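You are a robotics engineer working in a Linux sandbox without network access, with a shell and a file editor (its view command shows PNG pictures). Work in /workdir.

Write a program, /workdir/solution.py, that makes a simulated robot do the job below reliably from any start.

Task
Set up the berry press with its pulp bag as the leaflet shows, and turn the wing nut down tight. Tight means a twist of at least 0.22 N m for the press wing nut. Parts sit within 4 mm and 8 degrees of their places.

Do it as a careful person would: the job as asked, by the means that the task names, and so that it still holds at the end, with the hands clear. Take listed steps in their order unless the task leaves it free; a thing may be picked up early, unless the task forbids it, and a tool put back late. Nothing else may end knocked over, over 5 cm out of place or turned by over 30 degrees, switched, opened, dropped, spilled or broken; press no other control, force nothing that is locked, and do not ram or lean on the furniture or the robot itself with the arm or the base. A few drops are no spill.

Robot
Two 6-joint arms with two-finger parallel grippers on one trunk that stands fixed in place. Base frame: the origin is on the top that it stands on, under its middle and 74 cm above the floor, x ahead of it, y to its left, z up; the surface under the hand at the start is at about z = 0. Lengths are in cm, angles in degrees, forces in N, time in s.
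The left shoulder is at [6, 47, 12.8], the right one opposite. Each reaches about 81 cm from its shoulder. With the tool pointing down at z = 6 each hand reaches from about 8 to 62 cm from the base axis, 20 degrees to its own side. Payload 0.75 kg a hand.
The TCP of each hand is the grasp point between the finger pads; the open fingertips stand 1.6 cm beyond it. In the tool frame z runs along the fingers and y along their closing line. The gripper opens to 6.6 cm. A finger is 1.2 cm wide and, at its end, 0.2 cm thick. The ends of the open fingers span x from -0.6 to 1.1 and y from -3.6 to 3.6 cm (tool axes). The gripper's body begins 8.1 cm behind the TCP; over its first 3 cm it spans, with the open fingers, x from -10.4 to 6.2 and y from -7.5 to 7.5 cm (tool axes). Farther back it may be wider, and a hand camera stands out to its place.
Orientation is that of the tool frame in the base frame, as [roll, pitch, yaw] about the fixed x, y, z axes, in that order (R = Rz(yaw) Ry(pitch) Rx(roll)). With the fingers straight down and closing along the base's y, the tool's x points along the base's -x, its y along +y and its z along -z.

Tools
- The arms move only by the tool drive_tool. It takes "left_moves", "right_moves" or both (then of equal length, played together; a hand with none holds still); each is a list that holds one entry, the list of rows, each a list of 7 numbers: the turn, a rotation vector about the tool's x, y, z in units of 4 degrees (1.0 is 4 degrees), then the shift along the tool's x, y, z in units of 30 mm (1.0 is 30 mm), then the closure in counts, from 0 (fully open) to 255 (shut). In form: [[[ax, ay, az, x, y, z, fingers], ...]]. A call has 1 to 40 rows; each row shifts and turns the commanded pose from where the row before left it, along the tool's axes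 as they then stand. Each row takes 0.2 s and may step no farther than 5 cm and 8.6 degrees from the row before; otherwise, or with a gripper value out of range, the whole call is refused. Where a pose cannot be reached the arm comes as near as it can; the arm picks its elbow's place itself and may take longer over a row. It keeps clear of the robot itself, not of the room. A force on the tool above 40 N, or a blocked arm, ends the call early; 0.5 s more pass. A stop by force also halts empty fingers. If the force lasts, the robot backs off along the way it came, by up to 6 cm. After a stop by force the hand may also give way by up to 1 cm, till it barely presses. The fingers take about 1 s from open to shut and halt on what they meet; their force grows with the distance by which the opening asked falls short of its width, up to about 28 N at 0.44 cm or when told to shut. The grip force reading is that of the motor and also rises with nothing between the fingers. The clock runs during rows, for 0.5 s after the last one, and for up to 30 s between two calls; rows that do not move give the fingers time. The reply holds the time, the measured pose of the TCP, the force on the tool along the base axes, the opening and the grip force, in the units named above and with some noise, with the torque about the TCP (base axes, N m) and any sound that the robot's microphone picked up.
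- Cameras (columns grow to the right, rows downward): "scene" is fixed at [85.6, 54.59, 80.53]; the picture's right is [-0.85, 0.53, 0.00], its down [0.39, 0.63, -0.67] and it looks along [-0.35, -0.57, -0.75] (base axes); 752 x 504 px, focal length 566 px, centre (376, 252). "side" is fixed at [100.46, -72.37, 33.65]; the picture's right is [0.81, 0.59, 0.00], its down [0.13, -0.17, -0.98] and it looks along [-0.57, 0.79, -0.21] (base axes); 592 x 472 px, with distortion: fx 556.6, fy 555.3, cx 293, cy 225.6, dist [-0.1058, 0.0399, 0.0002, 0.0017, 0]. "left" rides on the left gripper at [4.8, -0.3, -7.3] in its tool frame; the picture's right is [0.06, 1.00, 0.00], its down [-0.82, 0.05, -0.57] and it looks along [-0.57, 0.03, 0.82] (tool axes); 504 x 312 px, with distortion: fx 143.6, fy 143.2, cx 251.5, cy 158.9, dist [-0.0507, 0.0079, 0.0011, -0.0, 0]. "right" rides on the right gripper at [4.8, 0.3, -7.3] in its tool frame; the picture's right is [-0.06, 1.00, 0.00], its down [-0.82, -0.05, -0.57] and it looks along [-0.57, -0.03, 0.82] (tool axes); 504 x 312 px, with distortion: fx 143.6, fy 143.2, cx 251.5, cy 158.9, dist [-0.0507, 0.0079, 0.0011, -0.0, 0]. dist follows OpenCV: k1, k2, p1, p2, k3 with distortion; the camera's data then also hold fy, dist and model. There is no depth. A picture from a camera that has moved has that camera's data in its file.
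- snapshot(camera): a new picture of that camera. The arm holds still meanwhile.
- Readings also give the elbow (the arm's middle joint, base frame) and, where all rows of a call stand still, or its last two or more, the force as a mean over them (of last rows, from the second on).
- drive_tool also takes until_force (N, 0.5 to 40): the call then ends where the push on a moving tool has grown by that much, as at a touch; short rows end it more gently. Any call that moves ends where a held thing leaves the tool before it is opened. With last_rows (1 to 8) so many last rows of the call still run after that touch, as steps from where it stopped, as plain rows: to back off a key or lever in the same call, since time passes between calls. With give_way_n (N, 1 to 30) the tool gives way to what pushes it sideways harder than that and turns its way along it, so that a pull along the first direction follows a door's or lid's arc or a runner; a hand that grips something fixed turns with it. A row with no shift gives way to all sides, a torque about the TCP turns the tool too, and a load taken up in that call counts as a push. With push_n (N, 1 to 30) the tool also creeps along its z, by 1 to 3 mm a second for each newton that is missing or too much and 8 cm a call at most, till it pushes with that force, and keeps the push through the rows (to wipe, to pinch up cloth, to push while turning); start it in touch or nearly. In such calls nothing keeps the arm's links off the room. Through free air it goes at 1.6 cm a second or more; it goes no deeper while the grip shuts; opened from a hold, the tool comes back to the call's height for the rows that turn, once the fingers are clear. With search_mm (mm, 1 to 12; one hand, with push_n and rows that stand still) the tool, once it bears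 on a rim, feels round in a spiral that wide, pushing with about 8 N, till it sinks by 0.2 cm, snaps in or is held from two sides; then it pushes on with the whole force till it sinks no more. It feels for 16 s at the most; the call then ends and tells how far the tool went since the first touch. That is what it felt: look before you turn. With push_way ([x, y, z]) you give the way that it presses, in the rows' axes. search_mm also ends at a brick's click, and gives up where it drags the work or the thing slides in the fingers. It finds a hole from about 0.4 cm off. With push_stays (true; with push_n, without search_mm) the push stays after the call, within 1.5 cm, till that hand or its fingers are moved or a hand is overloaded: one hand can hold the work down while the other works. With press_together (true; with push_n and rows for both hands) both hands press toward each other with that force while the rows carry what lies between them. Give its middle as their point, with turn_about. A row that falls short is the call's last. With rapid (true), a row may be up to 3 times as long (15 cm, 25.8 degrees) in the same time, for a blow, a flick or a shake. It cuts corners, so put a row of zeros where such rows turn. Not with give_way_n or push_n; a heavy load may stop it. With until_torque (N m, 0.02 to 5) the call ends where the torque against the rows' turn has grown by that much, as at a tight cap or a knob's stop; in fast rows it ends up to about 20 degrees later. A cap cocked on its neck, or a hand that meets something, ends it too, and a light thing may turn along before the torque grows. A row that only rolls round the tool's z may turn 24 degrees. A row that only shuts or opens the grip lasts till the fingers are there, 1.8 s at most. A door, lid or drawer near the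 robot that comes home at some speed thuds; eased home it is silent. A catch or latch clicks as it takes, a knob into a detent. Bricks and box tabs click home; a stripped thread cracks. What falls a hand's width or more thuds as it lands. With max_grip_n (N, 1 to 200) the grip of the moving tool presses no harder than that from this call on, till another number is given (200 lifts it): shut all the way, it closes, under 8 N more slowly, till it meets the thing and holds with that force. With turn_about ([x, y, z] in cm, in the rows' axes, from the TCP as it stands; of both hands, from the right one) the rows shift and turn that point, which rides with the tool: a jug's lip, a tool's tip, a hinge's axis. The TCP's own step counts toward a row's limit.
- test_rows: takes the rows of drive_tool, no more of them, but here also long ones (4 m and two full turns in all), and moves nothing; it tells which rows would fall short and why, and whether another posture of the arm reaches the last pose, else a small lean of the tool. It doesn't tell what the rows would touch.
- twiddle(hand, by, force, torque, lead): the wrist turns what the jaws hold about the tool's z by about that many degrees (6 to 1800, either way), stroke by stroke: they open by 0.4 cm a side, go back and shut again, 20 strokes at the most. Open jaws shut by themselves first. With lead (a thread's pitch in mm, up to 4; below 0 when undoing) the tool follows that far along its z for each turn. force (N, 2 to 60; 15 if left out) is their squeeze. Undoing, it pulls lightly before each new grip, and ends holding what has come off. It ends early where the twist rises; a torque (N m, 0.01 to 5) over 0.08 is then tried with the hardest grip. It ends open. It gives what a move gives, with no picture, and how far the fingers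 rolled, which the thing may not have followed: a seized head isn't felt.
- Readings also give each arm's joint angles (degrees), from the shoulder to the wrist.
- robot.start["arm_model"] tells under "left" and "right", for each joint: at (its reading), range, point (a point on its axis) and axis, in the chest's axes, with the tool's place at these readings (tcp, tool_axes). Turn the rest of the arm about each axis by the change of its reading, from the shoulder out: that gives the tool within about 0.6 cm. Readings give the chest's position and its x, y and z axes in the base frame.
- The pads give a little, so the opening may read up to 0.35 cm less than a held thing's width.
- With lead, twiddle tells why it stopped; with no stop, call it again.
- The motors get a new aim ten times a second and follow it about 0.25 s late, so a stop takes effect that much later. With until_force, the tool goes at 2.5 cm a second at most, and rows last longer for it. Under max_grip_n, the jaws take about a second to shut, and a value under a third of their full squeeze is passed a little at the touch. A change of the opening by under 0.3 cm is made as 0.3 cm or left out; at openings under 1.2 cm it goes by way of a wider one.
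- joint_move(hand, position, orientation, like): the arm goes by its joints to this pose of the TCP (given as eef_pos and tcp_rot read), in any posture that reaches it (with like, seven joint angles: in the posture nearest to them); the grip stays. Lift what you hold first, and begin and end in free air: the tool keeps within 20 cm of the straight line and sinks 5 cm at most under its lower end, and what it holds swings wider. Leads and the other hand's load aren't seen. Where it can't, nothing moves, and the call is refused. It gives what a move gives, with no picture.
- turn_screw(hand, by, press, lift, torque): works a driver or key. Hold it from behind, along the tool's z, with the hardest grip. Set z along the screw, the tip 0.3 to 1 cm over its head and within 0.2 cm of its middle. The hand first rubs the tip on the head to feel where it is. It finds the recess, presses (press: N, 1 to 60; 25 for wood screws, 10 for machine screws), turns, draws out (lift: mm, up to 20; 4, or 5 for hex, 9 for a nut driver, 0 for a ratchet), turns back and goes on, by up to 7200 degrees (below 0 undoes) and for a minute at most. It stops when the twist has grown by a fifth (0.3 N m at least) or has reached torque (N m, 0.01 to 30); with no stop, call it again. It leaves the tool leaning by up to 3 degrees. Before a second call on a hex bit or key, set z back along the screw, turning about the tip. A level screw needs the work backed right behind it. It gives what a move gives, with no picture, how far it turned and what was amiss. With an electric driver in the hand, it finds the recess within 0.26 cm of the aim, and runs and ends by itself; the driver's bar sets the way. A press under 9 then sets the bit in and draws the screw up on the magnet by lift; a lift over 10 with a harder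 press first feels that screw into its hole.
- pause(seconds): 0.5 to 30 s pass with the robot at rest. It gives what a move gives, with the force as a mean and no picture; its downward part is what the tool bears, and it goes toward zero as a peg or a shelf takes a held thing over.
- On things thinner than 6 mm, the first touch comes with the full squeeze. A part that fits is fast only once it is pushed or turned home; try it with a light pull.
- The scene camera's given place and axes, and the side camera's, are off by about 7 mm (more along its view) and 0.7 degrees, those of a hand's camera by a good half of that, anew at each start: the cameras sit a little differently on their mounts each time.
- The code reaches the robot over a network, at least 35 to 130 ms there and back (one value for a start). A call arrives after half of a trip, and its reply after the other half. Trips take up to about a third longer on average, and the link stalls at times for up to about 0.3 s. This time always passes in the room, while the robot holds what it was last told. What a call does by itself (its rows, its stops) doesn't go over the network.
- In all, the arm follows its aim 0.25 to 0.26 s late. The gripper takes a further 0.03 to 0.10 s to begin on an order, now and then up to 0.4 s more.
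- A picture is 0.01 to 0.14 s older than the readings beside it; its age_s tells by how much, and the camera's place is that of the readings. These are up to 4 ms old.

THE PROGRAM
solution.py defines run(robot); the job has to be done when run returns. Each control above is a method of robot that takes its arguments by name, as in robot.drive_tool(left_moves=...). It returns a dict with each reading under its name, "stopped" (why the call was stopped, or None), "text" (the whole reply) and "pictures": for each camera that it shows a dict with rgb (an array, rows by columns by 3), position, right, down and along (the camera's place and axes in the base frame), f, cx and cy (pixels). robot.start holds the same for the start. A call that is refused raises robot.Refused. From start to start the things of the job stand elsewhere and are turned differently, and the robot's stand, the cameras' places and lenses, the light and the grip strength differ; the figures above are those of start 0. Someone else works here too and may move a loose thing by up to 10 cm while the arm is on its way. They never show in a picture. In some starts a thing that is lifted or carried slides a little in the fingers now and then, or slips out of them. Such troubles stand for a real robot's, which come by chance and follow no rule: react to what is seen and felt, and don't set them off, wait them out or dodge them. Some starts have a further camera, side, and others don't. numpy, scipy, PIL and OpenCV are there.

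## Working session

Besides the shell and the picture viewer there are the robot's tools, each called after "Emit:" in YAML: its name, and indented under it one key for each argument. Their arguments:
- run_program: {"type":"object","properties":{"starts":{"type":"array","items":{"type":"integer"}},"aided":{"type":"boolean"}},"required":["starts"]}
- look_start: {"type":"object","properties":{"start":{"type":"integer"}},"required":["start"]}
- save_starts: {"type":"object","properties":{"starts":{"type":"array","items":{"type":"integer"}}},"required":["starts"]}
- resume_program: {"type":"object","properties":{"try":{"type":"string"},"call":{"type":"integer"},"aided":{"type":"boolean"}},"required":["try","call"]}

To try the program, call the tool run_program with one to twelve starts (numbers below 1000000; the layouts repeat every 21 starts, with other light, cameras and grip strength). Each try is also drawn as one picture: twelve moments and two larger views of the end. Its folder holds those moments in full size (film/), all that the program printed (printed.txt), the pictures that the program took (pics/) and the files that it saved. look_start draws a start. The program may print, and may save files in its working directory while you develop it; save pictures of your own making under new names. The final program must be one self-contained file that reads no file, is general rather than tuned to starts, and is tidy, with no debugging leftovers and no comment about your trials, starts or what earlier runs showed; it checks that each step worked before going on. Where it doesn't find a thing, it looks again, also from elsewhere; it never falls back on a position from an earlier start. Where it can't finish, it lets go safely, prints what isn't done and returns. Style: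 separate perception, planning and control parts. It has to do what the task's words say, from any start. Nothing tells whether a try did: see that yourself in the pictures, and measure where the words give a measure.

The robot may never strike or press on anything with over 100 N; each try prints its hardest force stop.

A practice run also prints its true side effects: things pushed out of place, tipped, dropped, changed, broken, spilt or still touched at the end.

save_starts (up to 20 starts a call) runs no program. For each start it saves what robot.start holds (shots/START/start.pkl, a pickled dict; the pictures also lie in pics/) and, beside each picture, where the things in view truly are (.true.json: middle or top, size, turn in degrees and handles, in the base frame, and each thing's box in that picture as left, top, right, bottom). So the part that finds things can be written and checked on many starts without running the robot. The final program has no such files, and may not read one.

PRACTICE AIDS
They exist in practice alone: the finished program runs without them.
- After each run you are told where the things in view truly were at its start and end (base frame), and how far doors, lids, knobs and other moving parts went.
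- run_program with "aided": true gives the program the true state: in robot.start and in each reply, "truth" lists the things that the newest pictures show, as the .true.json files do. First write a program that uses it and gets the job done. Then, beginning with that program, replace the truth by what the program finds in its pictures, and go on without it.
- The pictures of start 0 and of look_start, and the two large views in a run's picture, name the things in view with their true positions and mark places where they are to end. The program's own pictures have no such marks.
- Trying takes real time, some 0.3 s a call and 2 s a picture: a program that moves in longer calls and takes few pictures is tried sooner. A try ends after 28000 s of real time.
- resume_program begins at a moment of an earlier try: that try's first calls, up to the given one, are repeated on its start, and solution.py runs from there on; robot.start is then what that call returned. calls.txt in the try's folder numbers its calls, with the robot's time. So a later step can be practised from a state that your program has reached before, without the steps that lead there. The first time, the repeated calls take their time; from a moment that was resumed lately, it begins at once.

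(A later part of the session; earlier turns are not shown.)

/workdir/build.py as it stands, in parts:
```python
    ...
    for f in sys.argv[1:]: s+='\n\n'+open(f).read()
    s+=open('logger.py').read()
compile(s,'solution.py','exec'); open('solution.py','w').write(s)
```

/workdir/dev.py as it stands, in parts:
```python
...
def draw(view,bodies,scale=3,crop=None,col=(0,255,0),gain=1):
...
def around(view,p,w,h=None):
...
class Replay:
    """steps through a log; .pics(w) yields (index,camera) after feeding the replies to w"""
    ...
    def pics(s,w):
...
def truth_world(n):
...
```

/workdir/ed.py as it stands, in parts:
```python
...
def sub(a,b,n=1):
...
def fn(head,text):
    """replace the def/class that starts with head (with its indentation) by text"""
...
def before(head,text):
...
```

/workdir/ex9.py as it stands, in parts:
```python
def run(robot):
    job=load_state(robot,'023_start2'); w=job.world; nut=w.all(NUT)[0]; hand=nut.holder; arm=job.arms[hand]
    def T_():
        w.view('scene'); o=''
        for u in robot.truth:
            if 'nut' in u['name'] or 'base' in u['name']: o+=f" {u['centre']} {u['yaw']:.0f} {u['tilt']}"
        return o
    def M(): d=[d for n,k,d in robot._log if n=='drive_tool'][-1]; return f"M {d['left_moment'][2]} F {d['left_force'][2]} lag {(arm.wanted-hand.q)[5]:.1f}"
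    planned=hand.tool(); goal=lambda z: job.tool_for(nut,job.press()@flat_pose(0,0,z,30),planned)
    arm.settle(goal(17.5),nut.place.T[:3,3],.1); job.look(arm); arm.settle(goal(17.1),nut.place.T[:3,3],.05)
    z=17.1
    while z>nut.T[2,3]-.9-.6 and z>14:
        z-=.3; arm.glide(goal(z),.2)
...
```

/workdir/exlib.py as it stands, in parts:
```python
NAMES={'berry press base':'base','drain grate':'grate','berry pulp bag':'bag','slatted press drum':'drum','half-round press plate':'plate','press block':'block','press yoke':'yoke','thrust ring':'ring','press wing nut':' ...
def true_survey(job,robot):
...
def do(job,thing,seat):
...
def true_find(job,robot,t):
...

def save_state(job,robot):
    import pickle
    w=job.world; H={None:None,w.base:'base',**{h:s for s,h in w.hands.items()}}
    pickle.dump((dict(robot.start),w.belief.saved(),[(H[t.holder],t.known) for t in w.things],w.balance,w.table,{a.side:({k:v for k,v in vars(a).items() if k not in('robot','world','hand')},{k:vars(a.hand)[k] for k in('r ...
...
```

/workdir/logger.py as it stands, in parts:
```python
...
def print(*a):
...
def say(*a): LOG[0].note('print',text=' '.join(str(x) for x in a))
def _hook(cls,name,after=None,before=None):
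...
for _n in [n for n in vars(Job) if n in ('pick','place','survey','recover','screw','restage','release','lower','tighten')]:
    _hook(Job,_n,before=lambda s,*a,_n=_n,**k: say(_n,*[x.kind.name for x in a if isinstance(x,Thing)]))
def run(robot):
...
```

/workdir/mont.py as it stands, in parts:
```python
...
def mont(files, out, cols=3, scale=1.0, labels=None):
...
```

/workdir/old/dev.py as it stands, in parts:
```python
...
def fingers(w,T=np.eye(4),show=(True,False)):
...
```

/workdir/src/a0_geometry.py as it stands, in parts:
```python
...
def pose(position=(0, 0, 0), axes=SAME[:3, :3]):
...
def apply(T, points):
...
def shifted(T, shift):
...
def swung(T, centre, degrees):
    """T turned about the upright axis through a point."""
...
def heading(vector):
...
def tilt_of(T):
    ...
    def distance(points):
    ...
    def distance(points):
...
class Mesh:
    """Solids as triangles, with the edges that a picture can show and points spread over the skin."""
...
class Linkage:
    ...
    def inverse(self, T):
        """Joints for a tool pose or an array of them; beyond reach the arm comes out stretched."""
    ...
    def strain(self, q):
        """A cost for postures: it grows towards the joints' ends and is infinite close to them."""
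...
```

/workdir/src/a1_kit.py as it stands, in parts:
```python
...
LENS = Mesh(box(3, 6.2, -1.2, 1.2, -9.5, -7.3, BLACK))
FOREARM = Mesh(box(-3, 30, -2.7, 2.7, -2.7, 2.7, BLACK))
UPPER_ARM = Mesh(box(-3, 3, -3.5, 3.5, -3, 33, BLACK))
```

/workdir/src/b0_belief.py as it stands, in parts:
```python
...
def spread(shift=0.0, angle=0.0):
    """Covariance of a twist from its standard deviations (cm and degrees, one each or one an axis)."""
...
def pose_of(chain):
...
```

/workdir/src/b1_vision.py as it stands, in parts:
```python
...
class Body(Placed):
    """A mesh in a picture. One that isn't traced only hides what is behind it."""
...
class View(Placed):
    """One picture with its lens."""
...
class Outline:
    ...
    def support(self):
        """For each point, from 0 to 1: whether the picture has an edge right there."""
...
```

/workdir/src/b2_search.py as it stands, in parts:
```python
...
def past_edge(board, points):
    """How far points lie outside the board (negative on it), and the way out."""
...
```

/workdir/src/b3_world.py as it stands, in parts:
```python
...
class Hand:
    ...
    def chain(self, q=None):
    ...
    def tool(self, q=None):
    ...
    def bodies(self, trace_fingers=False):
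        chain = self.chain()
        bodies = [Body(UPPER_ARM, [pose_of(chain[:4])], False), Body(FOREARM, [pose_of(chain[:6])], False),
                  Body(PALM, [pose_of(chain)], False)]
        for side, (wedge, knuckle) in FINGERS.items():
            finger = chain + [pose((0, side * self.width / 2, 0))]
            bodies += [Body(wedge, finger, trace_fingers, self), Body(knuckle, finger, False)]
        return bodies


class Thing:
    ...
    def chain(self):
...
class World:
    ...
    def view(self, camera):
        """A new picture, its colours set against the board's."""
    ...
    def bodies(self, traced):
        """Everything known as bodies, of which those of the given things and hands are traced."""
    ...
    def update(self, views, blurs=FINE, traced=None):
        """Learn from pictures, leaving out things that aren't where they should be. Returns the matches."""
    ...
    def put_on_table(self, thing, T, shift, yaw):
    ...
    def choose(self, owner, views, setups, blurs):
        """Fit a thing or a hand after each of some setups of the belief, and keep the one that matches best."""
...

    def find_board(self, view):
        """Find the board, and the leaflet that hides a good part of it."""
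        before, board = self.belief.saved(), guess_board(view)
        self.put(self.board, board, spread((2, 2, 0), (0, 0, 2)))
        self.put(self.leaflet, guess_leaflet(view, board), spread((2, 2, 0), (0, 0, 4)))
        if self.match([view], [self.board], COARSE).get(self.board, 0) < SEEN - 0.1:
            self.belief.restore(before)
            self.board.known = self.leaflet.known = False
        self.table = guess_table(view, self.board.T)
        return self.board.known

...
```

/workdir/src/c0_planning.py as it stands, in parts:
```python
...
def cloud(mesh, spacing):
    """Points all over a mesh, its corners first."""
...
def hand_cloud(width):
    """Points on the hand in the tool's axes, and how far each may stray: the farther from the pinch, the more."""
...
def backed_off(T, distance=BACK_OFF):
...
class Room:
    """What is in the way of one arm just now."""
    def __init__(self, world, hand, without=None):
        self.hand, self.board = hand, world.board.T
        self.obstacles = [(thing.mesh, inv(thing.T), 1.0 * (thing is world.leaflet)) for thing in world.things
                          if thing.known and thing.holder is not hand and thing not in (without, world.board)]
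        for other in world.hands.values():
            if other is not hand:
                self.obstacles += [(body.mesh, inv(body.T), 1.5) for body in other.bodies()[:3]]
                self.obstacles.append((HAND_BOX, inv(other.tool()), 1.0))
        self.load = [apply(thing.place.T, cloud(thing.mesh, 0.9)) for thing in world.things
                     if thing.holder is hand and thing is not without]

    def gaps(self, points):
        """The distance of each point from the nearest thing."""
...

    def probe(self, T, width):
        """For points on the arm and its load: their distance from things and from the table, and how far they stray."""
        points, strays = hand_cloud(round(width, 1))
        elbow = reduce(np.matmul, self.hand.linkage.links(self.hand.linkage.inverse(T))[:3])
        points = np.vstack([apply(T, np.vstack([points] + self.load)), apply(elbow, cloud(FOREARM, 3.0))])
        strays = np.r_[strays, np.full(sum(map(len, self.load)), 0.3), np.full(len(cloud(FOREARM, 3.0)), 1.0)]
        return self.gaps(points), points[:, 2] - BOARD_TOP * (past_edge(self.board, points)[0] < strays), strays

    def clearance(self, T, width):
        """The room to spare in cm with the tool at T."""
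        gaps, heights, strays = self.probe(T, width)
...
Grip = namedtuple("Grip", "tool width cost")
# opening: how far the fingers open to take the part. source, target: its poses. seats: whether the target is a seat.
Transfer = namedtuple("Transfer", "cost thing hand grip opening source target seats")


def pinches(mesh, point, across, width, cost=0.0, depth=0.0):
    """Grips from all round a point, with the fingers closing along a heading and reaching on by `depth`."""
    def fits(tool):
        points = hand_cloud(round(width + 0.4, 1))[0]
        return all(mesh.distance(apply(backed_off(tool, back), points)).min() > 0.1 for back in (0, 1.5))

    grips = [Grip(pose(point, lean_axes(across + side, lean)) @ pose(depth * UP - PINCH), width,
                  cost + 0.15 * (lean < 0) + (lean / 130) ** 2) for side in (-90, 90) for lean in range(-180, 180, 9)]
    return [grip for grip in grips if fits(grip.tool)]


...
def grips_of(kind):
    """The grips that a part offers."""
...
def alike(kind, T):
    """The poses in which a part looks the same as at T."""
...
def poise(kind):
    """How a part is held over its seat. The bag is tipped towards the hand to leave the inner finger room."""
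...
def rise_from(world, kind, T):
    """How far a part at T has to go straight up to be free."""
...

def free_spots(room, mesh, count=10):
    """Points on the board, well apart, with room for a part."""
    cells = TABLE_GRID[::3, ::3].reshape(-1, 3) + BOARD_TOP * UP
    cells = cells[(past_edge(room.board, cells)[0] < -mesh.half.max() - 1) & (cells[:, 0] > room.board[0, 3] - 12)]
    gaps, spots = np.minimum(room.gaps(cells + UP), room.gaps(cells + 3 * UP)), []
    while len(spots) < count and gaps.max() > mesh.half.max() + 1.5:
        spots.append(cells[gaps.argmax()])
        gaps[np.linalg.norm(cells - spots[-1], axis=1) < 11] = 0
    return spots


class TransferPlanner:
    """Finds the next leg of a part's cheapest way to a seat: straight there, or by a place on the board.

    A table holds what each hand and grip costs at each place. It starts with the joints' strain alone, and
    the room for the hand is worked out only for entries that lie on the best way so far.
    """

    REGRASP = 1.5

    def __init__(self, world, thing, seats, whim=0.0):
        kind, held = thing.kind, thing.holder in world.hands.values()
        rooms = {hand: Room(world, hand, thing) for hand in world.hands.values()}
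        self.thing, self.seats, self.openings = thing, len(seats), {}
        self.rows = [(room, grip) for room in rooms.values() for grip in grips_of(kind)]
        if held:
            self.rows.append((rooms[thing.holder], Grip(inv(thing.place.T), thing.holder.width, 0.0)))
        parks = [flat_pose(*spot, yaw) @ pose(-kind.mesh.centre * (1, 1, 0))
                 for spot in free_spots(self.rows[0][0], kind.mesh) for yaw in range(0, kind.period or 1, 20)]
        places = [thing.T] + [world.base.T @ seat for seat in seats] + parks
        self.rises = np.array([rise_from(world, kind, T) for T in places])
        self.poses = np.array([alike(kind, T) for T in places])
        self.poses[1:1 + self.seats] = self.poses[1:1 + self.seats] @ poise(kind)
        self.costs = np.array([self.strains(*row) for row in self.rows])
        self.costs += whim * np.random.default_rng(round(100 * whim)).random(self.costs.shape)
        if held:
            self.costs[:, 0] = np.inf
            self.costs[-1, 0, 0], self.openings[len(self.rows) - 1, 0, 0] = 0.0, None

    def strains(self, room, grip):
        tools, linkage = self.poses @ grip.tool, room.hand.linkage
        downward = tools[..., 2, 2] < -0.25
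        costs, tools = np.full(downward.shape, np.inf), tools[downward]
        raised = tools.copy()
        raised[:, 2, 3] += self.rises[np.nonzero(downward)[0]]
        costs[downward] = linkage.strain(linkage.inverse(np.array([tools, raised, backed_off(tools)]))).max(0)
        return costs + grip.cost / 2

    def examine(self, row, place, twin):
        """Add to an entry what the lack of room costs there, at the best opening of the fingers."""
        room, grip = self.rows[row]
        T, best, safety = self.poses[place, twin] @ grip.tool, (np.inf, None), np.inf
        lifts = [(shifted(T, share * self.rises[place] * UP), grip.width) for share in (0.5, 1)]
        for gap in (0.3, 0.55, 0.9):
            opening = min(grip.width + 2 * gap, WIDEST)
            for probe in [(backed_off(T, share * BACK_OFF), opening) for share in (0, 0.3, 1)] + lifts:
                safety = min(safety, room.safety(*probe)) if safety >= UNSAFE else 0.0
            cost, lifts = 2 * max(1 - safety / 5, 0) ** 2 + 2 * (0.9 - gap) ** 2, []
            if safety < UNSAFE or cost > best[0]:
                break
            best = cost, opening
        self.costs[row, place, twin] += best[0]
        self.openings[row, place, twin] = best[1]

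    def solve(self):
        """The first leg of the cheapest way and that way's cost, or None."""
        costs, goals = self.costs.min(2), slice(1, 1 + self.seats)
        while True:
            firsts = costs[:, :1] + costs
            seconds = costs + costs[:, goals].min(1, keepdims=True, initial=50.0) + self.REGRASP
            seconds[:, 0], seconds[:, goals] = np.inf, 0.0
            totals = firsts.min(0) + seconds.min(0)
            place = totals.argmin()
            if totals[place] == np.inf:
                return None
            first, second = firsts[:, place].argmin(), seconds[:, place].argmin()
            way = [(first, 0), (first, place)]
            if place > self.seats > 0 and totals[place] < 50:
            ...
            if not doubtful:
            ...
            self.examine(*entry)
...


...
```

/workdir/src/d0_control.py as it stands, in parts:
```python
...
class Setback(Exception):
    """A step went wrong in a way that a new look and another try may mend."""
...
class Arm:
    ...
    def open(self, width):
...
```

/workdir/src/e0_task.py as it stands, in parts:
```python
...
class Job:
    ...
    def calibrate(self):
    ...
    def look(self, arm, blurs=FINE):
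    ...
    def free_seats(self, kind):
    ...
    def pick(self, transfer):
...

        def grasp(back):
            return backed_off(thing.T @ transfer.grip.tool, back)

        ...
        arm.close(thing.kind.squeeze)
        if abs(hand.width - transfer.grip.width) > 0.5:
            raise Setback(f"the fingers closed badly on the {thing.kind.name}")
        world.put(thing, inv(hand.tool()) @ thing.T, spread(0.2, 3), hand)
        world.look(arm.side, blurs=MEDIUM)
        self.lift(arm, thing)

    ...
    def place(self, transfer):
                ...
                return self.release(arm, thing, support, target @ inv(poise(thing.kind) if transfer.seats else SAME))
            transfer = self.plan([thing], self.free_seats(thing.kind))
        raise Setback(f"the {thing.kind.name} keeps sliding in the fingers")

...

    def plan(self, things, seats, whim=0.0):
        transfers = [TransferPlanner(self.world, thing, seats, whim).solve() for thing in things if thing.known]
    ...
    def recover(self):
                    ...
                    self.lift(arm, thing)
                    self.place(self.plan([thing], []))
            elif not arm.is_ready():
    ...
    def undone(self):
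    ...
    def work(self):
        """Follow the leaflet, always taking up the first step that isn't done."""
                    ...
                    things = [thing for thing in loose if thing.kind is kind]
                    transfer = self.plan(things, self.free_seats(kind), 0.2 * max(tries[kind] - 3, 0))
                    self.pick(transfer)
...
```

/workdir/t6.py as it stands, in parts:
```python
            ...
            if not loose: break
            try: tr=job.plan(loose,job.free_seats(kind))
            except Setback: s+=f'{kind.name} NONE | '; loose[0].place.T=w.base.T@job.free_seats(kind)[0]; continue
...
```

```bash
cd /workdir && export OMP_NUM_THREADS=1 OPENBLAS_NUM_THREADS=1 && cat > tmp/q.py <<'E'
import sys; sys.path.insert(0,'.')
from dev import *
for n in (6,12):
    w,_=truth_world(n); job=Job(w.robot); job.world=w
    for kind in STEPS[:4]:
        for i,t in enumerate(w.all(kind)): t.place.T=w.base.T@kind.seats[i]
    t=w.all(BLOCK)[0]; P=TransferPlanner(w,t,BLOCK.seats); print(n,t.T[:3,3],[np.round(s[:2]) for s in free_spots(P.rows[0][0],t.mesh)])
    for side in ('left','right'):
        rows=[r for r,(room,g) in enumerate(P.rows) if room.hand.side==side]
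        for place in (1,2):
            out=[]
            for r in rows:
                room,grip=P.rows[r]
                for k in np.flatnonzero(P.costs[r,place]<np.inf):
                    T=P.poses[place,k]@grip.tool; res=[]
                    for tag,(TT,wd) in zip(('at','b1','b2','l1','l2'),[(backed_off(T,s*BACK_OFF),grip.width+.6) for s in(0,.3,1)]+[(shifted(T,s*P.rises[place]*UP),grip.width) for s in(.5,1)]):
                        g,h,s=room.probe(TT,wd); j=(g/s).argmin(); pts=hand_cloud(round(wd,1))[0]; res.append((round((g/s).min(),2),tag,tuple(np.round(pts[j],1)) if j<len(pts) else ('forearm',)))
                    out.append((min(res),round((180-tilt_of(T))*(1 if T[2,0]<.01 else -1)),round(heading(T[:3,2])),tuple(np.round(apply(T,PINCH),1))))
            print(side,place); [print('   ',o) for o in sorted(out,reverse=True)[:6:2]]
E
python tmp/q.py
```

```text
6 [44.7 22.   0.9] [array([ 54., -34.]), array([ 44., -29.]), array([46., 14.]), array([ 56., -22.]), array([56., 10.]), array([59., -2.]), array([ 38., -18.]), array([ 32., -30.]), array([26., 26.])]
left 1
    ((-0.83, 'at', ('forearm',)), 45, -7, (40.1, -6.0, 12.6))
    ((-0.84, 'l2', ('forearm',)), 45, -7, (42.1, -6.3, 12.6))
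    ((-0.97, 'b2', ('forearm',)), 54, -7, (42.1, -6.3, 12.6))
left 2
    ((0.86, 'at', ('forearm',)), -27, -7, (40.6, -1.9, 12.5))
    ((0.78, 'at', ('forearm',)), 36, -7, (40.6, -1.9, 12.5))
    ((0.74, 'at', ('forearm',)), 36, -7, (41.6, -2.0, 12.5))
right 1
    ((2.58, 'at', ('forearm',)), 9, -7, (40.1, -6.0, 12.6))
    ((2.54, 'at', ('forearm',)), -9, -7, (40.1, -6.0, 12.6))
    ((1.84, 'at', ('forearm',)), 18, -7, (41.1, -6.1, 12.5))
right 2
    ((1.69, 'at', ('forearm',)), 45, -7, (41.6, -2.0, 12.6))
    ((1.58, 'b1', ('forearm',)), 36, -7, (41.6, -2.0, 12.5))
    ((1.54, 'l2', ('forearm',)), -18, -7, (41.6, -2.0, 12.5))
12 [31.6 24.4  0.9] [array([ 58., -30.]), array([ 46., -30.]), array([42., 24.]), array([ 58., -18.]), array([ 41., -20.]), array([58.,  6.]), array([ 34., -30.]), array([41., 12.])]
left 1
    ((-0.9, 'l1', ('forearm',)), 45, -1, (40.9, -5.0, 12.6))
    ((-0.95, 'l2', ('forearm',)), -36, -1, (39.9, -4.9, 12.6))
    ((-0.95, 'b1', ('forearm',)), 45, -1, (41.9, -5.0, 12.6))
left 2
    ((1.52, 'l1', ('forearm',)), 27, -1, (40.9, -0.8, 12.6))
    ((1.52, 'b1', ('forearm',)), -27, -1, (40.9, -0.8, 12.5))
    ((1.49, 'at', ('forearm',)), 27, -1, (39.9, -0.7, 12.6))
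right 1
    ((2.45, 'at', ('forearm',)), 9, -1, (39.9, -4.9, 12.6))
    ((2.41, 'at', ('forearm',)), -9, -1, (39.9, -4.9, 12.6))
    ((1.81, 'at', ('forearm',)), 18, -1, (40.9, -5.0, 12.5))
right 2
    ((1.64, 'b1', ('forearm',)), 36, -1, (39.9, -0.7, 12.5))
    ((1.64, 'b1', ('forearm',)), -27, -1, (39.9, -0.7, 12.5))
    ((1.55, 'b1', ('forearm',)), -27, -1, (40.9, -0.8, 12.5))
```

```bash
cd /workdir && export OMP_NUM_THREADS=1 OPENBLAS_NUM_THREADS=1 && cat > tmp/q.py <<'E'
import sys; sys.path.insert(0,'.')
from dev import *
ims=[]
r=Replay('023_start2'); w=World(r); got=[]
for i,c in r.pics(w):
    if c in('side','scene'):
        for h in w.hands.values():
            if np.hypot(*(h.tool()[:2,3]-(40,0)))<6 and 11<h.tool()[2,3]<19: got.append((r.log[i][2]['n'],c,h.side,View(r.now[c],[w.stands[c].T]),h.bodies()[:3]))
print([(g[0],g[1],g[2][0]) for g in got])
sel=[[g for g in got if g[1]==c and g[2]==s][k] for c,s,k in(('side','left',3),('side','right',0),('scene','left',3),('scene','right',0))]
for n,c,s,v,B in sel:
    B[1].traced=True; ims.append(draw(v,B,3.2,around(v,apply(B[1].T,(17,0,0)),230,140),gain=2.2))
mont(ims,'tmp/a.png',2)
E
python tmp/q.py
```

```text
[(182, 'scene', 'r'), (183, 'side', 'r'), (251, 'scene', 'r'), (252, 'side', 'r'), (287, 'scene', 'l'), (288, 'side', 'l'), (293, 'scene', 'l'), (294, 'side', 'l'), (311, 'scene', 'l'), (312, 'side', 'l'), (317, 'scene', 'l'), (318, 'side', 'l'), (342, 'scene', 'l'), (343, 'side', 'l'), (349, 'scene', 'l'), (350, 'side', 'l'), (370, 'scene', 'l'), (371, 'side', 'l'), (376, 'scene', 'l'), (377, 'side', 'l'), (397, 'scene', 'l'), (398, 'side', 'l'), (403, 'scene', 'l'), (404, 'side', 'l'), (421, 'scene', 'l'), (422, 'side', 'l'), (427, 'scene', 'l'), (428, 'side', 'l'), (452, 'scene', 'l'), (453, 'side',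 'l'), (457, 'scene', 'l'), (458, 'side', 'l'), (474, 'scene', 'l'), (475, 'side', 'l'), (480, 'scene', 'l'), (481, 'side', 'l'), (529, 'scene', 'l'), (530, 'side', 'l'), (587, 'scene', 'r'), (588, 'side', 'r')]
```

View /workdir/tmp/a.png

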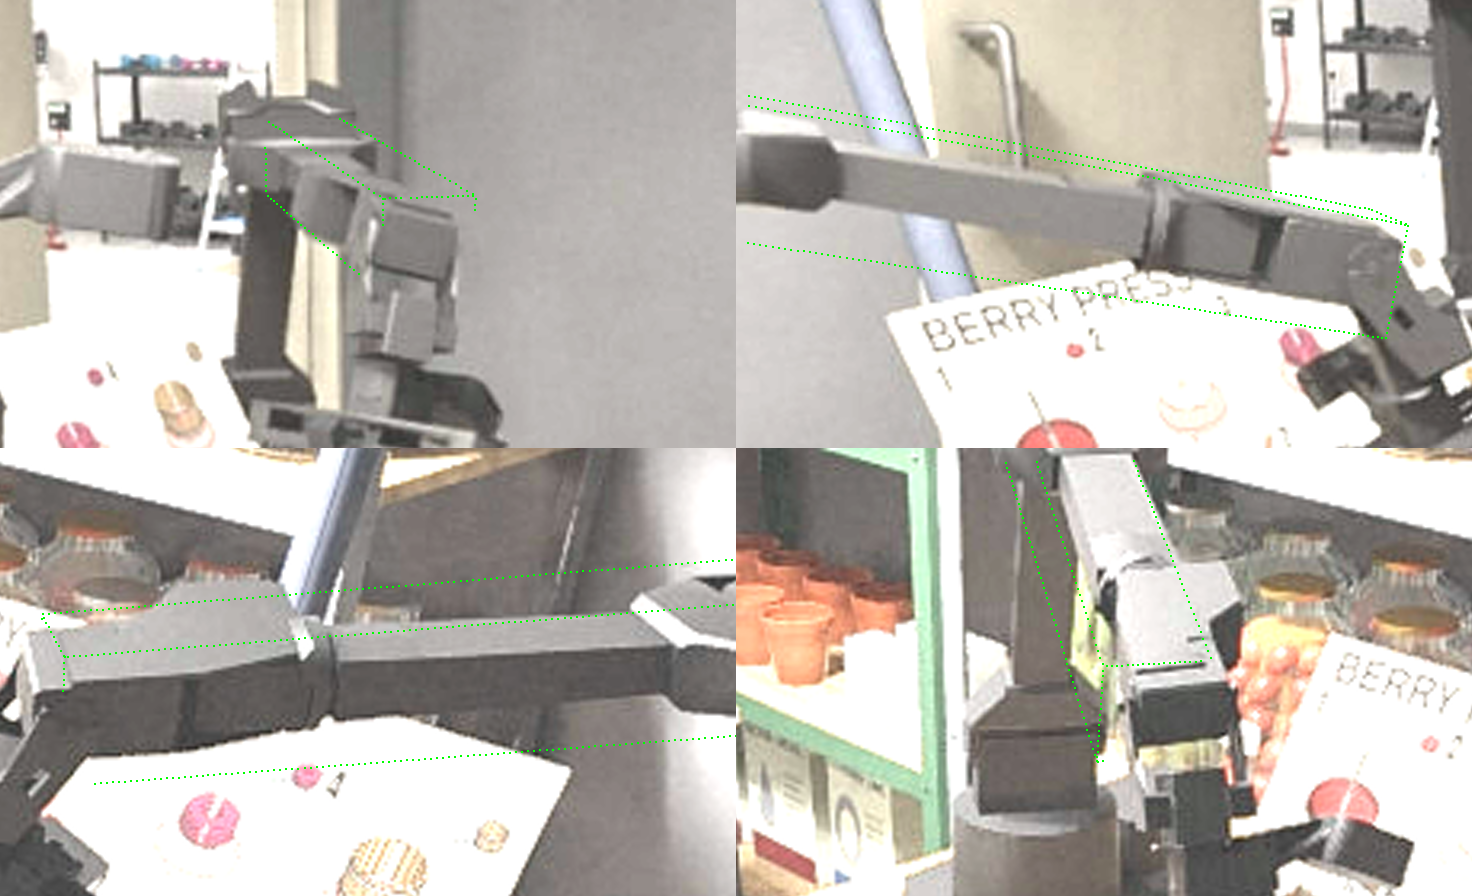

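```bash
cd /workdir && export OMP_NUM_THREADS=1 OPENBLAS_NUM_THREADS=1 && cat > tmp/e.py <<'E'
import sys; sys.path.insert(0,'.')
from ed import *
sub('FOREARM = Mesh(box(-3, 30, -2.7, 2.7, -2.7, 2.7, BLACK))','''WRIST = Mesh(box(-10.8, 1.5, -2.5, 2.5, -1.9, 1.9, BLACK), box(-9.6, -4.8, -4.7, 4.7, -1.9, 1.9, BLACK))
FOREARM = Mesh(box(-2, 5, -4.8, 4.8, -1.9, 1.9, BLACK), box(5, 19.2, -2, 2, -1.1, 1.1, BLACK))''')
sub('''        bodies = [Body(UPPER_ARM, [pose_of(chain[:4])], False), Body(FOREARM, [pose_of(chain[:6])], False),
                  Body(PALM, [pose_of(chain)], False)]''','''        bodies = [Body(mesh, [pose_of(chain[:links])], False)
                  for mesh, links in ((UPPER_ARM, 4), (FOREARM, 6), (WRIST, 8), (PALM, len(chain)))]''')
sub('other.bodies()[:3]','other.bodies()[:4]')
fn('    def probe(','''
    def probe(self, T, width):
        """For points on the arm and its load: their distance from things and from the table, and how far they stray."""
        hand, strays = hand_cloud(round(width, 1))
        links = self.hand.linkage.links(self.hand.linkage.inverse(T))
        arm = [apply(reduce(np.matmul, links[:count]), cloud(mesh, 1.6)) for mesh, count in ((FOREARM, 3), (WRIST, 4))]
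        points = np.vstack([apply(T, np.vstack([hand] + self.load))] + arm)
        strays = np.r_[strays, np.full(sum(map(len, self.load)), 0.3), np.full(sum(map(len, arm)), 0.9)]
        return self.gaps(points), points[:, 2] - BOARD_TOP * (past_edge(self.board, points)[0] < strays), strays
''')
sub('1.0 * (thing is world.leaflet)','0.7 * (thing is world.leaflet)')
E
python tmp/e.py; sed -i 's/h.bodies()\[:3\]/h.bodies()[:4]/; s/B\[1\].traced=True/B[1].traced=B[2].traced=True/' tmp/q.py; python - <<'E'
s=open('tmp/q.py').read()
s=s.replace("View(r.now[c],[w.stands[c].T])","View(r.now[c],[CAM[c]])").replace("got=[]","got=[]; CAM={v[1]:v[2] for _,k,d in r.log if k=='look' for v in d['views']}").replace("print([(g","0 and print([(g")
open('tmp/q.py','w').write(s)
E
python tmp/q.py; for a in "1 block 0 [1,2]" "6 block 0 [1]" ; do echo == $a; python t7.py $a 6; done
```

```text
== 1 block 0 [1,2]
base [51.   1.3  0.9] 97 leaflet [29.22 -1.4   0.9 ]
[45.8 27.1  0.9] 99 0
place 1 170
   r pinch [ 0.  -2.   1.6] lean -36/7 strain 0.4 safety 1.62 ('at', 'forearm', '?')
   r pinch [0.  2.  1.6] lean -36/7 strain 0.4 safety 1.62 ('at', 'forearm', '?')
   r pinch [ 0.  -2.   1.6] lean 36/7 strain 0.4 safety 1.60 ('at', 'forearm', '?')
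   r pinch [0.  2.  1.6] lean 36/7 strain 0.4 safety 1.60 ('at', 'forearm', '?')
   r pinch [0.  3.  1.6] lean 36/7 strain 0.4 safety 1.59 ('b1', 'forearm', '?')
   r pinch [ 0.  -3.   1.6] lean 36/7 strain 0.4 safety 1.59 ('b1', 'forearm', '?')
place 2 192
   l pinch [ 0.  -3.   1.6] lean 36/7 strain 0.5 safety 2.01 ('b1', 'forearm', '?')
   l pinch [0.  3.  1.6] lean 36/7 strain 0.5 safety 2.01 ('b1', 'forearm', '?')
   l pinch [ 0.  -2.   1.6] lean 36/7 strain 0.4 safety 2.01 ('b1', 'forearm', '?')
   l pinch [0.  2.  1.6] lean 36/7 strain 0.4 safety 2.01 ('b1', 'forearm', '?')
   l pinch [ 0.  -2.   1.6] lean -36/7 strain 0.5 safety 1.62 ('b2', array([-10.6,  -0.8, -14. ]), 'leaflet')
   l pinch [0.  2.  1.6] lean -36/7 strain 0.5 safety 1.62 ('b2', array([-10.6,  -0.8, -14. ]), 'leaflet')
== 6 block 0 [1]
base [43.3 -4.3  0.9] 83 leaflet [21.52 -1.5   0.9 ]
[44.7 22.   0.9] 85 0
place 1 288
   r pinch [ 0.  -3.   1.6] lean -9/-7 strain 0.4 safety 3.24 ('at', 'forearm', '?')
   r pinch [0.  3.  1.6] lean -9/-7 strain 0.4 safety 3.24 ('at', 'forearm', '?')
   r pinch [0.  3.  1.6] lean 9/-7 strain 0.3 safety 2.69 ('at', array([-2.6,  1.8, -4.3]), 'base')
   r pinch [ 0.  -3.   1.6] lean 9/-7 strain 0.3 safety 2.69 ('at', array([-2.6,  1.8, -4.3]), 'base')
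   r pinch [ 0.  -3.   1.6] lean -27/-7 strain 0.4 safety 2.13 ('b1', 'forearm', '?')
   r pinch [0.  3.  1.6] lean -27/-7 strain 0.4 safety 2.13 ('b1', 'forearm', '?')
```

View /workdir/tmp/a.png

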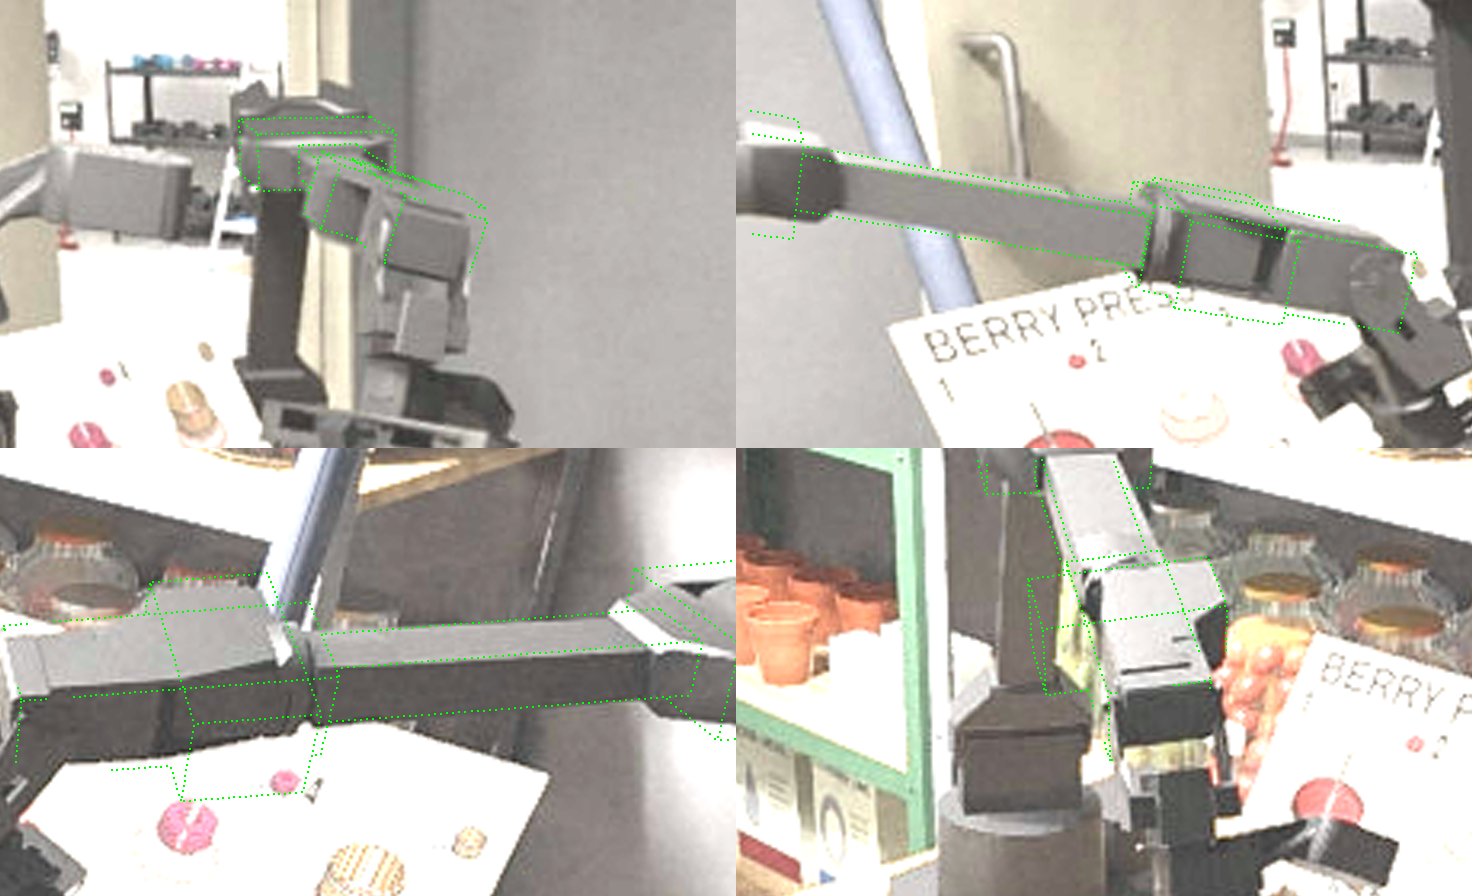

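```bash
cd /workdir && export OMP_NUM_THREADS=1 OPENBLAS_NUM_THREADS=1 && cat > tmp/e.py <<'E'
import sys; sys.path.insert(0,'.')
from ed import *
sub('WRIST = Mesh(box(-10.8, 1.5, -2.5, 2.5, -1.9, 1.9, BLACK), box(-9.6, -4.8, -4.7, 4.7, -1.9, 1.9, BLACK))',
'''WRISTS = {side: Mesh(box(-10.8, 1.5, -2.5, 2.5, -1.9, 1.9, BLACK), box(-9.6, -4.8, *motor, -1.9, 1.9, BLACK))
          for side, motor in (("left", (-4.7, 0)), ("right", (0, 4.7)))}''')
sub('(WRIST, 8)','(WRISTS[self.side], 8)')
sub('''        arm = [apply(reduce(np.matmul, links[:count]), cloud(mesh, 1.6)) for mesh, count in ((FOREARM, 3), (WRIST, 4))]
''','''        arm = [apply(reduce(np.matmul, links[:count]), cloud(mesh, 1.6))
               for mesh, count in ((FOREARM, 3), (WRISTS[self.hand.side], 4))]
''')
sub('''# opening: how far the fingers open to take the part. source, target: its poses. seats: whether the target is a seat.
Transfer = namedtuple("Transfer", "cost thing hand grip opening source target seats")
''','''# opening, skew: how the fingers come at the part. source, target: its poses. seats: whether the target is a seat.
Transfer = namedtuple("Transfer", "cost thing hand grip opening skew source target seats")


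def is_astride(mesh, tool, opening):
    """Whether the open fingers get to a pose in a part's axes without touching the part."""
    points = hand_cloud(round(opening, 1))[0]
    return all(mesh.distance(apply(backed_off(tool, back), points)).min() > 0.1 for back in (0, 1.5))


def skewed(tool, skew):
    """A grip turned about its pinch, to reach a far part. The closing fingers then turn the part into line."""
    return swung(tool, apply(tool, PINCH), skew)
''')
sub('''    def fits(tool):
        points = hand_cloud(round(width + 0.4, 1))[0]
        return all(mesh.distance(apply(backed_off(tool, back), points)).min() > 0.1 for back in (0, 1.5))

''','')
sub('if fits(grip.tool)]','if is_astride(mesh, grip.tool, width + 0.4)]')
sub('count=10):','count=13):'); sub('spots[-1], axis=1) < 11]','spots[-1], axis=1) < 9]')
fn('class TransferPlanner','''
class TransferPlanner:
    """Finds the next leg of a part's cheapest way to a seat: straight there, or by a place on the board.

    A table holds what each hand and grip costs at each place. It starts with the joints' strain alone, and
    the room for the hand is worked out only for entries that lie on the best way so far.
    """

    REGRASP, DEAD_END = 1.5, 50.0
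    SKEWS = (0, -16, 16, -32, 32, -48, 48)

    def __init__(self, world, thing, seats, whim=0.0):
        kind, skews = thing.kind, self.SKEWS if thing.kind.period else (0,)
        rooms = {hand: Room(world, hand, thing) for hand in world.hands.values()}
        self.thing, self.held, self.seats, self.openings = thing, thing.holder in rooms, len(seats), {}
        self.rows = [(room, grip) for room in rooms.values() for grip in grips_of(kind)]
        spots, yaws = free_spots(self.rows[0][0], kind.mesh), range(0, kind.period or 1, 20)
        places = [thing.T] + [world.base.T @ seat for seat in seats]
        for axes in (SAME[:3, :3], thing.T[:3, :3])[:1 + self.held]:
            places += [standing(kind.mesh, spot, rot("z", yaw) @ axes) for spot in spots for yaw in yaws]
        self.rises = np.array([rise_from(world, kind, T) for T in places])
        self.poses = np.repeat([alike(kind, T) for T in places], len(skews), 1)
        self.poses[1:1 + self.seats] = self.poses[1:1 + self.seats] @ poise(kind)
        self.skews = np.resize(skews, self.poses.shape[1])
        tolls = np.where(self.skews, np.inf, 0.0) + [[0.4 * tilt_of(T)] for T in places]
        tolls[0] = np.where(self.skews, 0.8 + np.abs(self.skews) / 16, 0.0)
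        if self.held:
            self.rows.append((rooms[thing.holder], Grip(inv(thing.place.T), thing.holder.width, 0.0)))
        self.costs = np.array([self.strains(*row, tolls) for row in self.rows])
        self.costs += whim * np.random.default_rng(round(100 * whim)).random(self.costs.shape)
        if self.held:
            self.costs[:, 0] = np.inf
            self.costs[-1, 0, 0], self.openings[len(self.rows) - 1, 0, 0] = 0.0, None

    def strains(self, room, grip, tolls):
        approaches = {skew: skewed(grip.tool, skew) for skew in set(self.skews)}
        tools, linkage = self.poses @ [approaches[skew] for skew in self.skews], room.hand.linkage
        possible = (tools[..., 2, 2] < -0.25) & (tolls < np.inf)
        costs, tools = np.full(possible.shape, np.inf), tools[possible]
        raised = tools.copy()
        raised[:, 2, 3] += self.rises[np.nonzero(possible)[0]]
        costs[possible] = linkage.strain(linkage.inverse(np.array([tools, raised, backed_off(tools)]))).max(0)
        return costs + tolls + grip.cost / 2

    def examine(self, row, place, twin):
        """Add to an entry what the lack of room costs there, at the best opening of the fingers."""
        (room, grip), skew = self.rows[row], self.skews[twin]
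        T, best = self.poses[place, twin] @ skewed(grip.tool, skew), (np.inf, None)
        safety = np.inf if not skew or is_astride(self.thing.mesh, skewed(grip.tool, skew), WIDEST) else 0.0
        lifts = [(shifted(T, share * self.rises[place] * UP), grip.width) for share in (0.5, 1)]
        for gap in (WIDEST,) if skew else (0.3, 0.55, 0.9):
            opening = min(grip.width + 2 * gap, WIDEST)
            for probe in [(backed_off(T, share * BACK_OFF), opening) for share in (0, 0.3, 1)] + lifts:
                safety = min(safety, room.safety(*probe)) if safety >= UNSAFE else 0.0
            cost, lifts = 2 * max(1 - safety / 5, 0) ** 2 + 2 * max(0.9 - gap, 0) ** 2, []
            if safety < UNSAFE or cost > best[0]:
                break
            best = cost, opening
        self.costs[row, place, twin] += best[0]
        self.openings[row, place, twin] = best[1]

    def solve(self, direct=True):
        """The first leg of the cheapest way and that way's cost, or None. A held part may go to a dead end."""
        costs, goals = self.costs.min(2), slice(1, 1 + self.seats)
        while True:
            firsts = costs[:, :1] + costs
            seconds = costs + costs[:, goals].min(1, keepdims=True, initial=np.inf) + self.REGRASP
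            onward = seconds.min(0, initial=self.DEAD_END if self.held else np.inf)
            onward[0], onward[goals] = np.inf, 0.0 if direct else np.inf
            totals = firsts.min(0) + onward
            place = totals.argmin()
            if totals[place] == np.inf:
                return None
            first, second = firsts[:, place].argmin(), seconds[:, place].argmin()
            way = [(first, 0), (first, place)]
            if 0 < onward[place] < self.DEAD_END:
                way += [(second, place), (second, 1 + costs[second, goals].argmin())]
            way = [(*entry, self.costs[entry].argmin()) for entry in way]
            doubtful = [entry for entry in way if entry not in self.openings]
            if not doubtful:
                (room, grip), (_, _, twin) = self.rows[first], way[0]
                return Transfer(totals[place], self.thing, room.hand, grip, self.openings[way[0]], self.skews[twin],
                                self.poses[0, twin], self.poses[way[1][1:]], place <= self.seats)
            entry = min(doubtful, key=lambda entry: entry[1] or self.seats + 0.5)
            self.examine(*entry)
            costs[entry[:2]] = self.costs[entry[:2]].min()
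''')
before('def free_spots','''
def standing(mesh, spot, axes):
    """The pose with these axes in which a mesh has its middle over a spot and its lowest point level with it."""
    return pose(spot - np.r_[(axes @ mesh.centre)[:2], (mesh.points @ axes[2]).min()], axes)
''')
fn('    def plan(','''
    def plan(self, things, whim=0.0, direct=True):
        """The best transfer for one of some like parts. Failing that, a seated one moves over to make room."""
        kind = things[0].kind
        for group in things, [thing for thing in self.world.all(kind) if thing not in things]:
            transfers = [TransferPlanner(self.world, thing, self.free_seats(kind), whim).solve(direct) for thing in group]
            if any(transfers):
                return min(filter(None, transfers), key=lambda transfer: transfer.cost)
            if things[0].holder in self.arms:
                break
        raise Setback(f"the {kind.name} is out of reach")
''')
sub('self.plan([thing], self.free_seats(thing.kind))','self.plan([thing])'); sub('self.plan([thing], [])','self.plan([thing], direct=False)'); sub('self.plan(things, self.free_seats(kind), 0.2','self.plan(things, 0.2')
E
python tmp/e.py; sed -i 's/job.plan(loose,job.free_seats(kind))/job.plan(loose)/; s/+(.. if tr.seats else f. park/+(f" skew {tr.skew}" if tr.skew else "")&/' t6.py; (python t6.py "range(0,21,2)" > tmp/o1 2>&1 & python t6.py "range(1,21,2)" > tmp/o2 2>&1; wait); sort -n tmp/o1 tmp/o2
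```

```text
0 20s gra 0.6r 45 | bag 1.3r 34 | dru 1.0r 36 | pla 1.6l -18 | pla 3.2l 18 | blo 1.1l -18 | blo 1.6l -36 | yok 1.2r 45 | rin 0.2l 27 | nut 0.2l 27 | 
1 20s gra 3.5r 36 | bag 1.3r 34 | dru 1.2r 45 | pla 2.1l 45 | pla 2.7l 45 | blo 1.4l 36 | blo 4.7r 36 skew 16 | blo 2.2l 36 | yok 1.3l 36 | rin 0.4l 36 | nut 0.4l 36 | 
2 19s gra 0.6r 54 | bag 1.3r 34 | dru 1.0r 45 | pla 1.6l -18 | pla 3.0l 18 | blo 1.0l 18 | blo 1.3l -27 | yok 0.5l 27 | rin 0.5r 45 | nut 0.2l 27 | 
3 18s gra 1.1r 45 | bag 1.3r 34 | dru 1.1r 27 | pla 2.1l 18 | pla 2.1l -18 | blo 1.1l -18 | blo 2.1l 27 | yok 0.4l 27 | rin 1.8l 63 | nut 0.1l 27 | 
4 22s gra 1.6r 45 | bag 1.3r 34 | dru 1.0r 45 | pla 2.1l -18 | pla 2.1l 45 | blo 1.3l -27 | blo 2.8l 45 | yok 1.4l 27 | rin 0.8r 54 | nut 0.2l 27 | 
5 33s gra 1.3r 54 | bag 1.3r 34 | dru 1.1r 18 | pla 2.3l -36 | pla 2.3l 45 | blo 2.5l 45 | blo 1.6r 18 | blo 3.1l 45 | yok 0.8l 36 | rin 0.3l 36 | nut 0.5l 36 | 
6 24s gra 0.7r 54 | bag 1.3r 34 | dru 1.0r 36 | pla 2.1l 45 | pla 2.2l 45 | blo 1.4l 36 | blo 1.9r 27 | blo 2.1l 36 | yok 1.8l 45 | rin 0.4l 36 | nut 5.3l 54 skew 48 | 
7 21s gra 0.6r 54 | bag 1.3r 34 | dru 1.0r 45 | pla 1.7l -18 | pla 4.2l 27 | blo 1.2l 27 | blo 3.5l 36 | yok 0.8l 36 | rin 1.7l 72 | nut 0.3l 36 | 
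8 20s gra 0.6r 54 | bag 1.3r 34 | dru 1.0r 18 | pla 1.6l -18 | pla 6.3l -36 skew -48 | blo 1.3l -27 | blo 2.9l 36 | yok 1.5l 36 | rin 0.5r 45 | nut 0.3l 27 | 
9 15s gra 1.1r 54 | bag 1.3r 34 | dru 1.1r 36 | pla 1.7l -18 | pla 3.2l 18 | blo 1.0l 18 | blo 1.8l 36 | yok 0.8l 27 | rin 0.1l 27 | nut 2.3l 45 skew 16 | 
10 26s gra 0.6r 45 | bag 1.3r 34 | dru 1.1r 45 | pla 2.1l 45 | pla 2.3l 45 | blo 1.6l -27 | blo 3.0r 45 | blo 2.2l -27 | yok 1.9l 45 | rin 0.4l 36 | nut 0.3l 36 | 
11 13s gra 0.9r 54 | bag 1.3r 34 | dru 1.1r 36 | pla 2.1l 45 | pla 2.2l 45 | blo 1.3l 27 | blo 2.9l 36 | yok 1.5l 36 | rin 0.3l 27 | nut 0.2l 27 | 
12 27s gra 0.9r 45 | bag 1.3r 34 | dru 1.0r 45 | pla 1.7l -18 | pla 3.9l 27 | blo 1.2l 36 | blo 1.9r 27 | blo 1.4l -27 | yok 3.6r 45 park [ 58 -23] | yok 0.4r 27 | rin 0.3l 36 | nut 0.4l 27 | 
13 20s gra 0.7r 45 | bag 1.3r 34 | dru 1.0r 45 | pla 2.1l 45 | pla 2.2l -27 | blo 1.1l 18 | blo 1.5l -27 | yok 0.4l 27 | rin 0.8l 54 | nut 0.3l 27 | 
14 27s gra 0.7r 54 | bag 1.3r 34 | dru 1.1r 45 | pla 2.2l 45 | pla 2.4l 45 | blo 1.3l 36 | blo 1.9r 36 | blo 2.6l -27 | yok 1.7l 45 | rin 0.2r 27 | nut 0.3l 36 | 
15 18s gra 0.6r 54 | bag 1.3r 34 | dru 1.0r 45 | pla 2.1l 45 | pla 2.2l 45 | blo 1.1l -9 | blo 3.1l 36 skew 16 | yok 0.4l 27 | rin 0.5r 45 | nut 0.2l 27 | 
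16 20s gra 1.1r 45 | bag 1.3r 34 | dru 1.1r 36 | pla 2.1l 18 | pla 2.1l -18 | blo 0.9l 18 | blo 1.8l -36 | yok 0.8l 27 | rin 1.4l 54 | nut 0.1l 27 | 
17 15s gra 1.3r 45 | bag 1.3r 34 | dru 1.1r 45 | pla 2.1l -18 | pla 2.1l 45 | blo 1.3l -27 | blo 2.4l 45 | yok 1.0l 36 | rin 0.6l 45 | nut 0.5l 27 | 
18 17s gra 1.6r 45 | bag 1.2r 34 | dru 1.2r 45 | pla 2.1l 18 | pla 2.2l 45 | blo 1.0l -9 | blo 1.3l -27 | yok 0.8l 27 | rin 0.1l 18 | nut 0.2l 18 | 
19 16s gra 1.1l 45 | bag 1.3r 34 | dru 1.2r 36 | pla 2.0l 18 | pla 2.1l -18 | blo 1.0l 18 | blo 1.3l -27 | yok 0.4l 27 | rin 0.1l 27 | nut 0.1l 27 | 
20 21s gra 0.7r 54 | bag 1.3r 34 | dru 1.1r 45 | pla 2.2l 45 | pla 2.4l 45 | blo 1.4l 36 | blo 2.4r 36 | blo 2.2l 36 | yok 1.6l 36 | rin 0.4l 36 | nut 0.9l 36 | 
```

```bash
cd /workdir && export OMP_NUM_THREADS=1 OPENBLAS_NUM_THREADS=1 && cat > tmp/e.py <<'E'
import sys; sys.path.insert(0,'.')
from ed import *
sub('return backed_off(thing.T @ transfer.grip.tool, back)','return backed_off(thing.T @ skewed(transfer.grip.tool, transfer.skew), back)')
sub('''        if abs(hand.width - transfer.grip.width) > 0.5:
            raise Setback(f"the fingers closed badly on the {thing.kind.name}")
        world.put(thing, inv(hand.tool()) @ thing.T, spread(0.2, 3), hand)
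        world.look(arm.side, blurs=MEDIUM)
''','''        if not -0.5 < hand.width - transfer.grip.width < 0.5 + abs(transfer.skew) / 25:
            raise Setback(f"the fingers closed badly on the {thing.kind.name}")
        holds = [inv(hand.tool()) @ swung(thing.T, apply(hand.tool(), PINCH), yielded)
                 for yielded in np.linspace(transfer.skew, 0, 1 + abs(transfer.skew) // 8)]
        world.find_in_hand(thing, hand, holds)
''')
before('    def find_board','''
    def find_in_hand(self, thing, hand, holds):
        """Choose between some poses that a part may have in the fingers."""
        self.put(thing, holds[0], spread(0.2, 3), hand)
        views = [self.view(hand.side)]
        if len(holds) > 1:
            self.choose(thing, views, [partial(self.put, thing, T, spread(0.4, 6), hand) for T in holds], COARSE)
        self.update(views, MEDIUM)
''')
sub('''        world.put(thing, rest, spread(0.2, 3), support) if support is world.base else \\
            world.put_on_table(thing, support.T @ rest, 0.3, 4)
''','''        if support is world.base:
            world.put(thing, rest, spread(0.2, 3), support)
        else:
            world.put_on_table(thing, support.T @ rest, 0.3, 4)
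''')
open('src/e0_task.py','a').write('''

def run(robot):
    pass
''')
E
python tmp/e.py; mv ex5.py ex6.py ex7.py ex8.py ex9.py old/; python - <<'E'
s=open('exlib.py').read()
a=s.index('def do('); b=s.index('def save_state')
s=s[:a]+'''def true_find(w,t,views):
    us=[u for u in w.robot.truth if NAMES[u['name']]==t.kind.name]
    if not us: print('  not in view',t.kind.name); t.known=True; return
    u=min(us,key=lambda u:-sum(np.linalg.norm(apply(o.T,o.mesh.centre)-u['centre']) for o in w.all(t.kind) if o is not t))
    R=rot('z',u['yaw']); T=pose(np.array(u['centre'])-R@t.mesh.centre,R); d=np.linalg.norm(T[:3,3]-t.T[:3,3])
    if d<.5: t.known=True; say('doubted',t.kind.name); return
    w.put(t,T,spread(.3,2)); print('  found',t.kind.name,apply(inv(w.base.T),u['centre']),'tilt',u['tilt'],'moved',round(d,1))
    if u['tilt']>25: raise SystemError('tumbled')

'''+s[b:]
open('exlib.py','w').write(s)
s=open('logger.py').read()
s=s.replace("*[x.kind.name for x in a if isinstance(x,Thing)]","*[x.kind.name for x in a[:2] if isinstance(x,Thing)],*[f'{x.thing.kind.name} {x.hand.side} cost {x.cost:.1f} skew {x.skew} seats {x.seats} lean {180-tilt_of(x.target@x.grip.tool):.0f}' for x in a if isinstance(x,Transfer)]")
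s=s.replace("def run(robot):","_hook(Job,'stroke',lambda j,r,*a: say('stroke',round(r,2),'z',round(apply(inv(j.world.base.T),a[1].nut.T[:3,3])[2],2)))\ndef run(robot):")
open('logger.py','w').write(s)
E
cat > ex10.py <<'E'
def run(robot):
    job=Job(robot); job.calibrate(); true_survey(job,robot); World.find=true_find
    job.work(); print('END',job.tight,[t.kind.name for t in job.undone()])
E
python build.py exlib.py ex10.py
```

```text
(no output)
```

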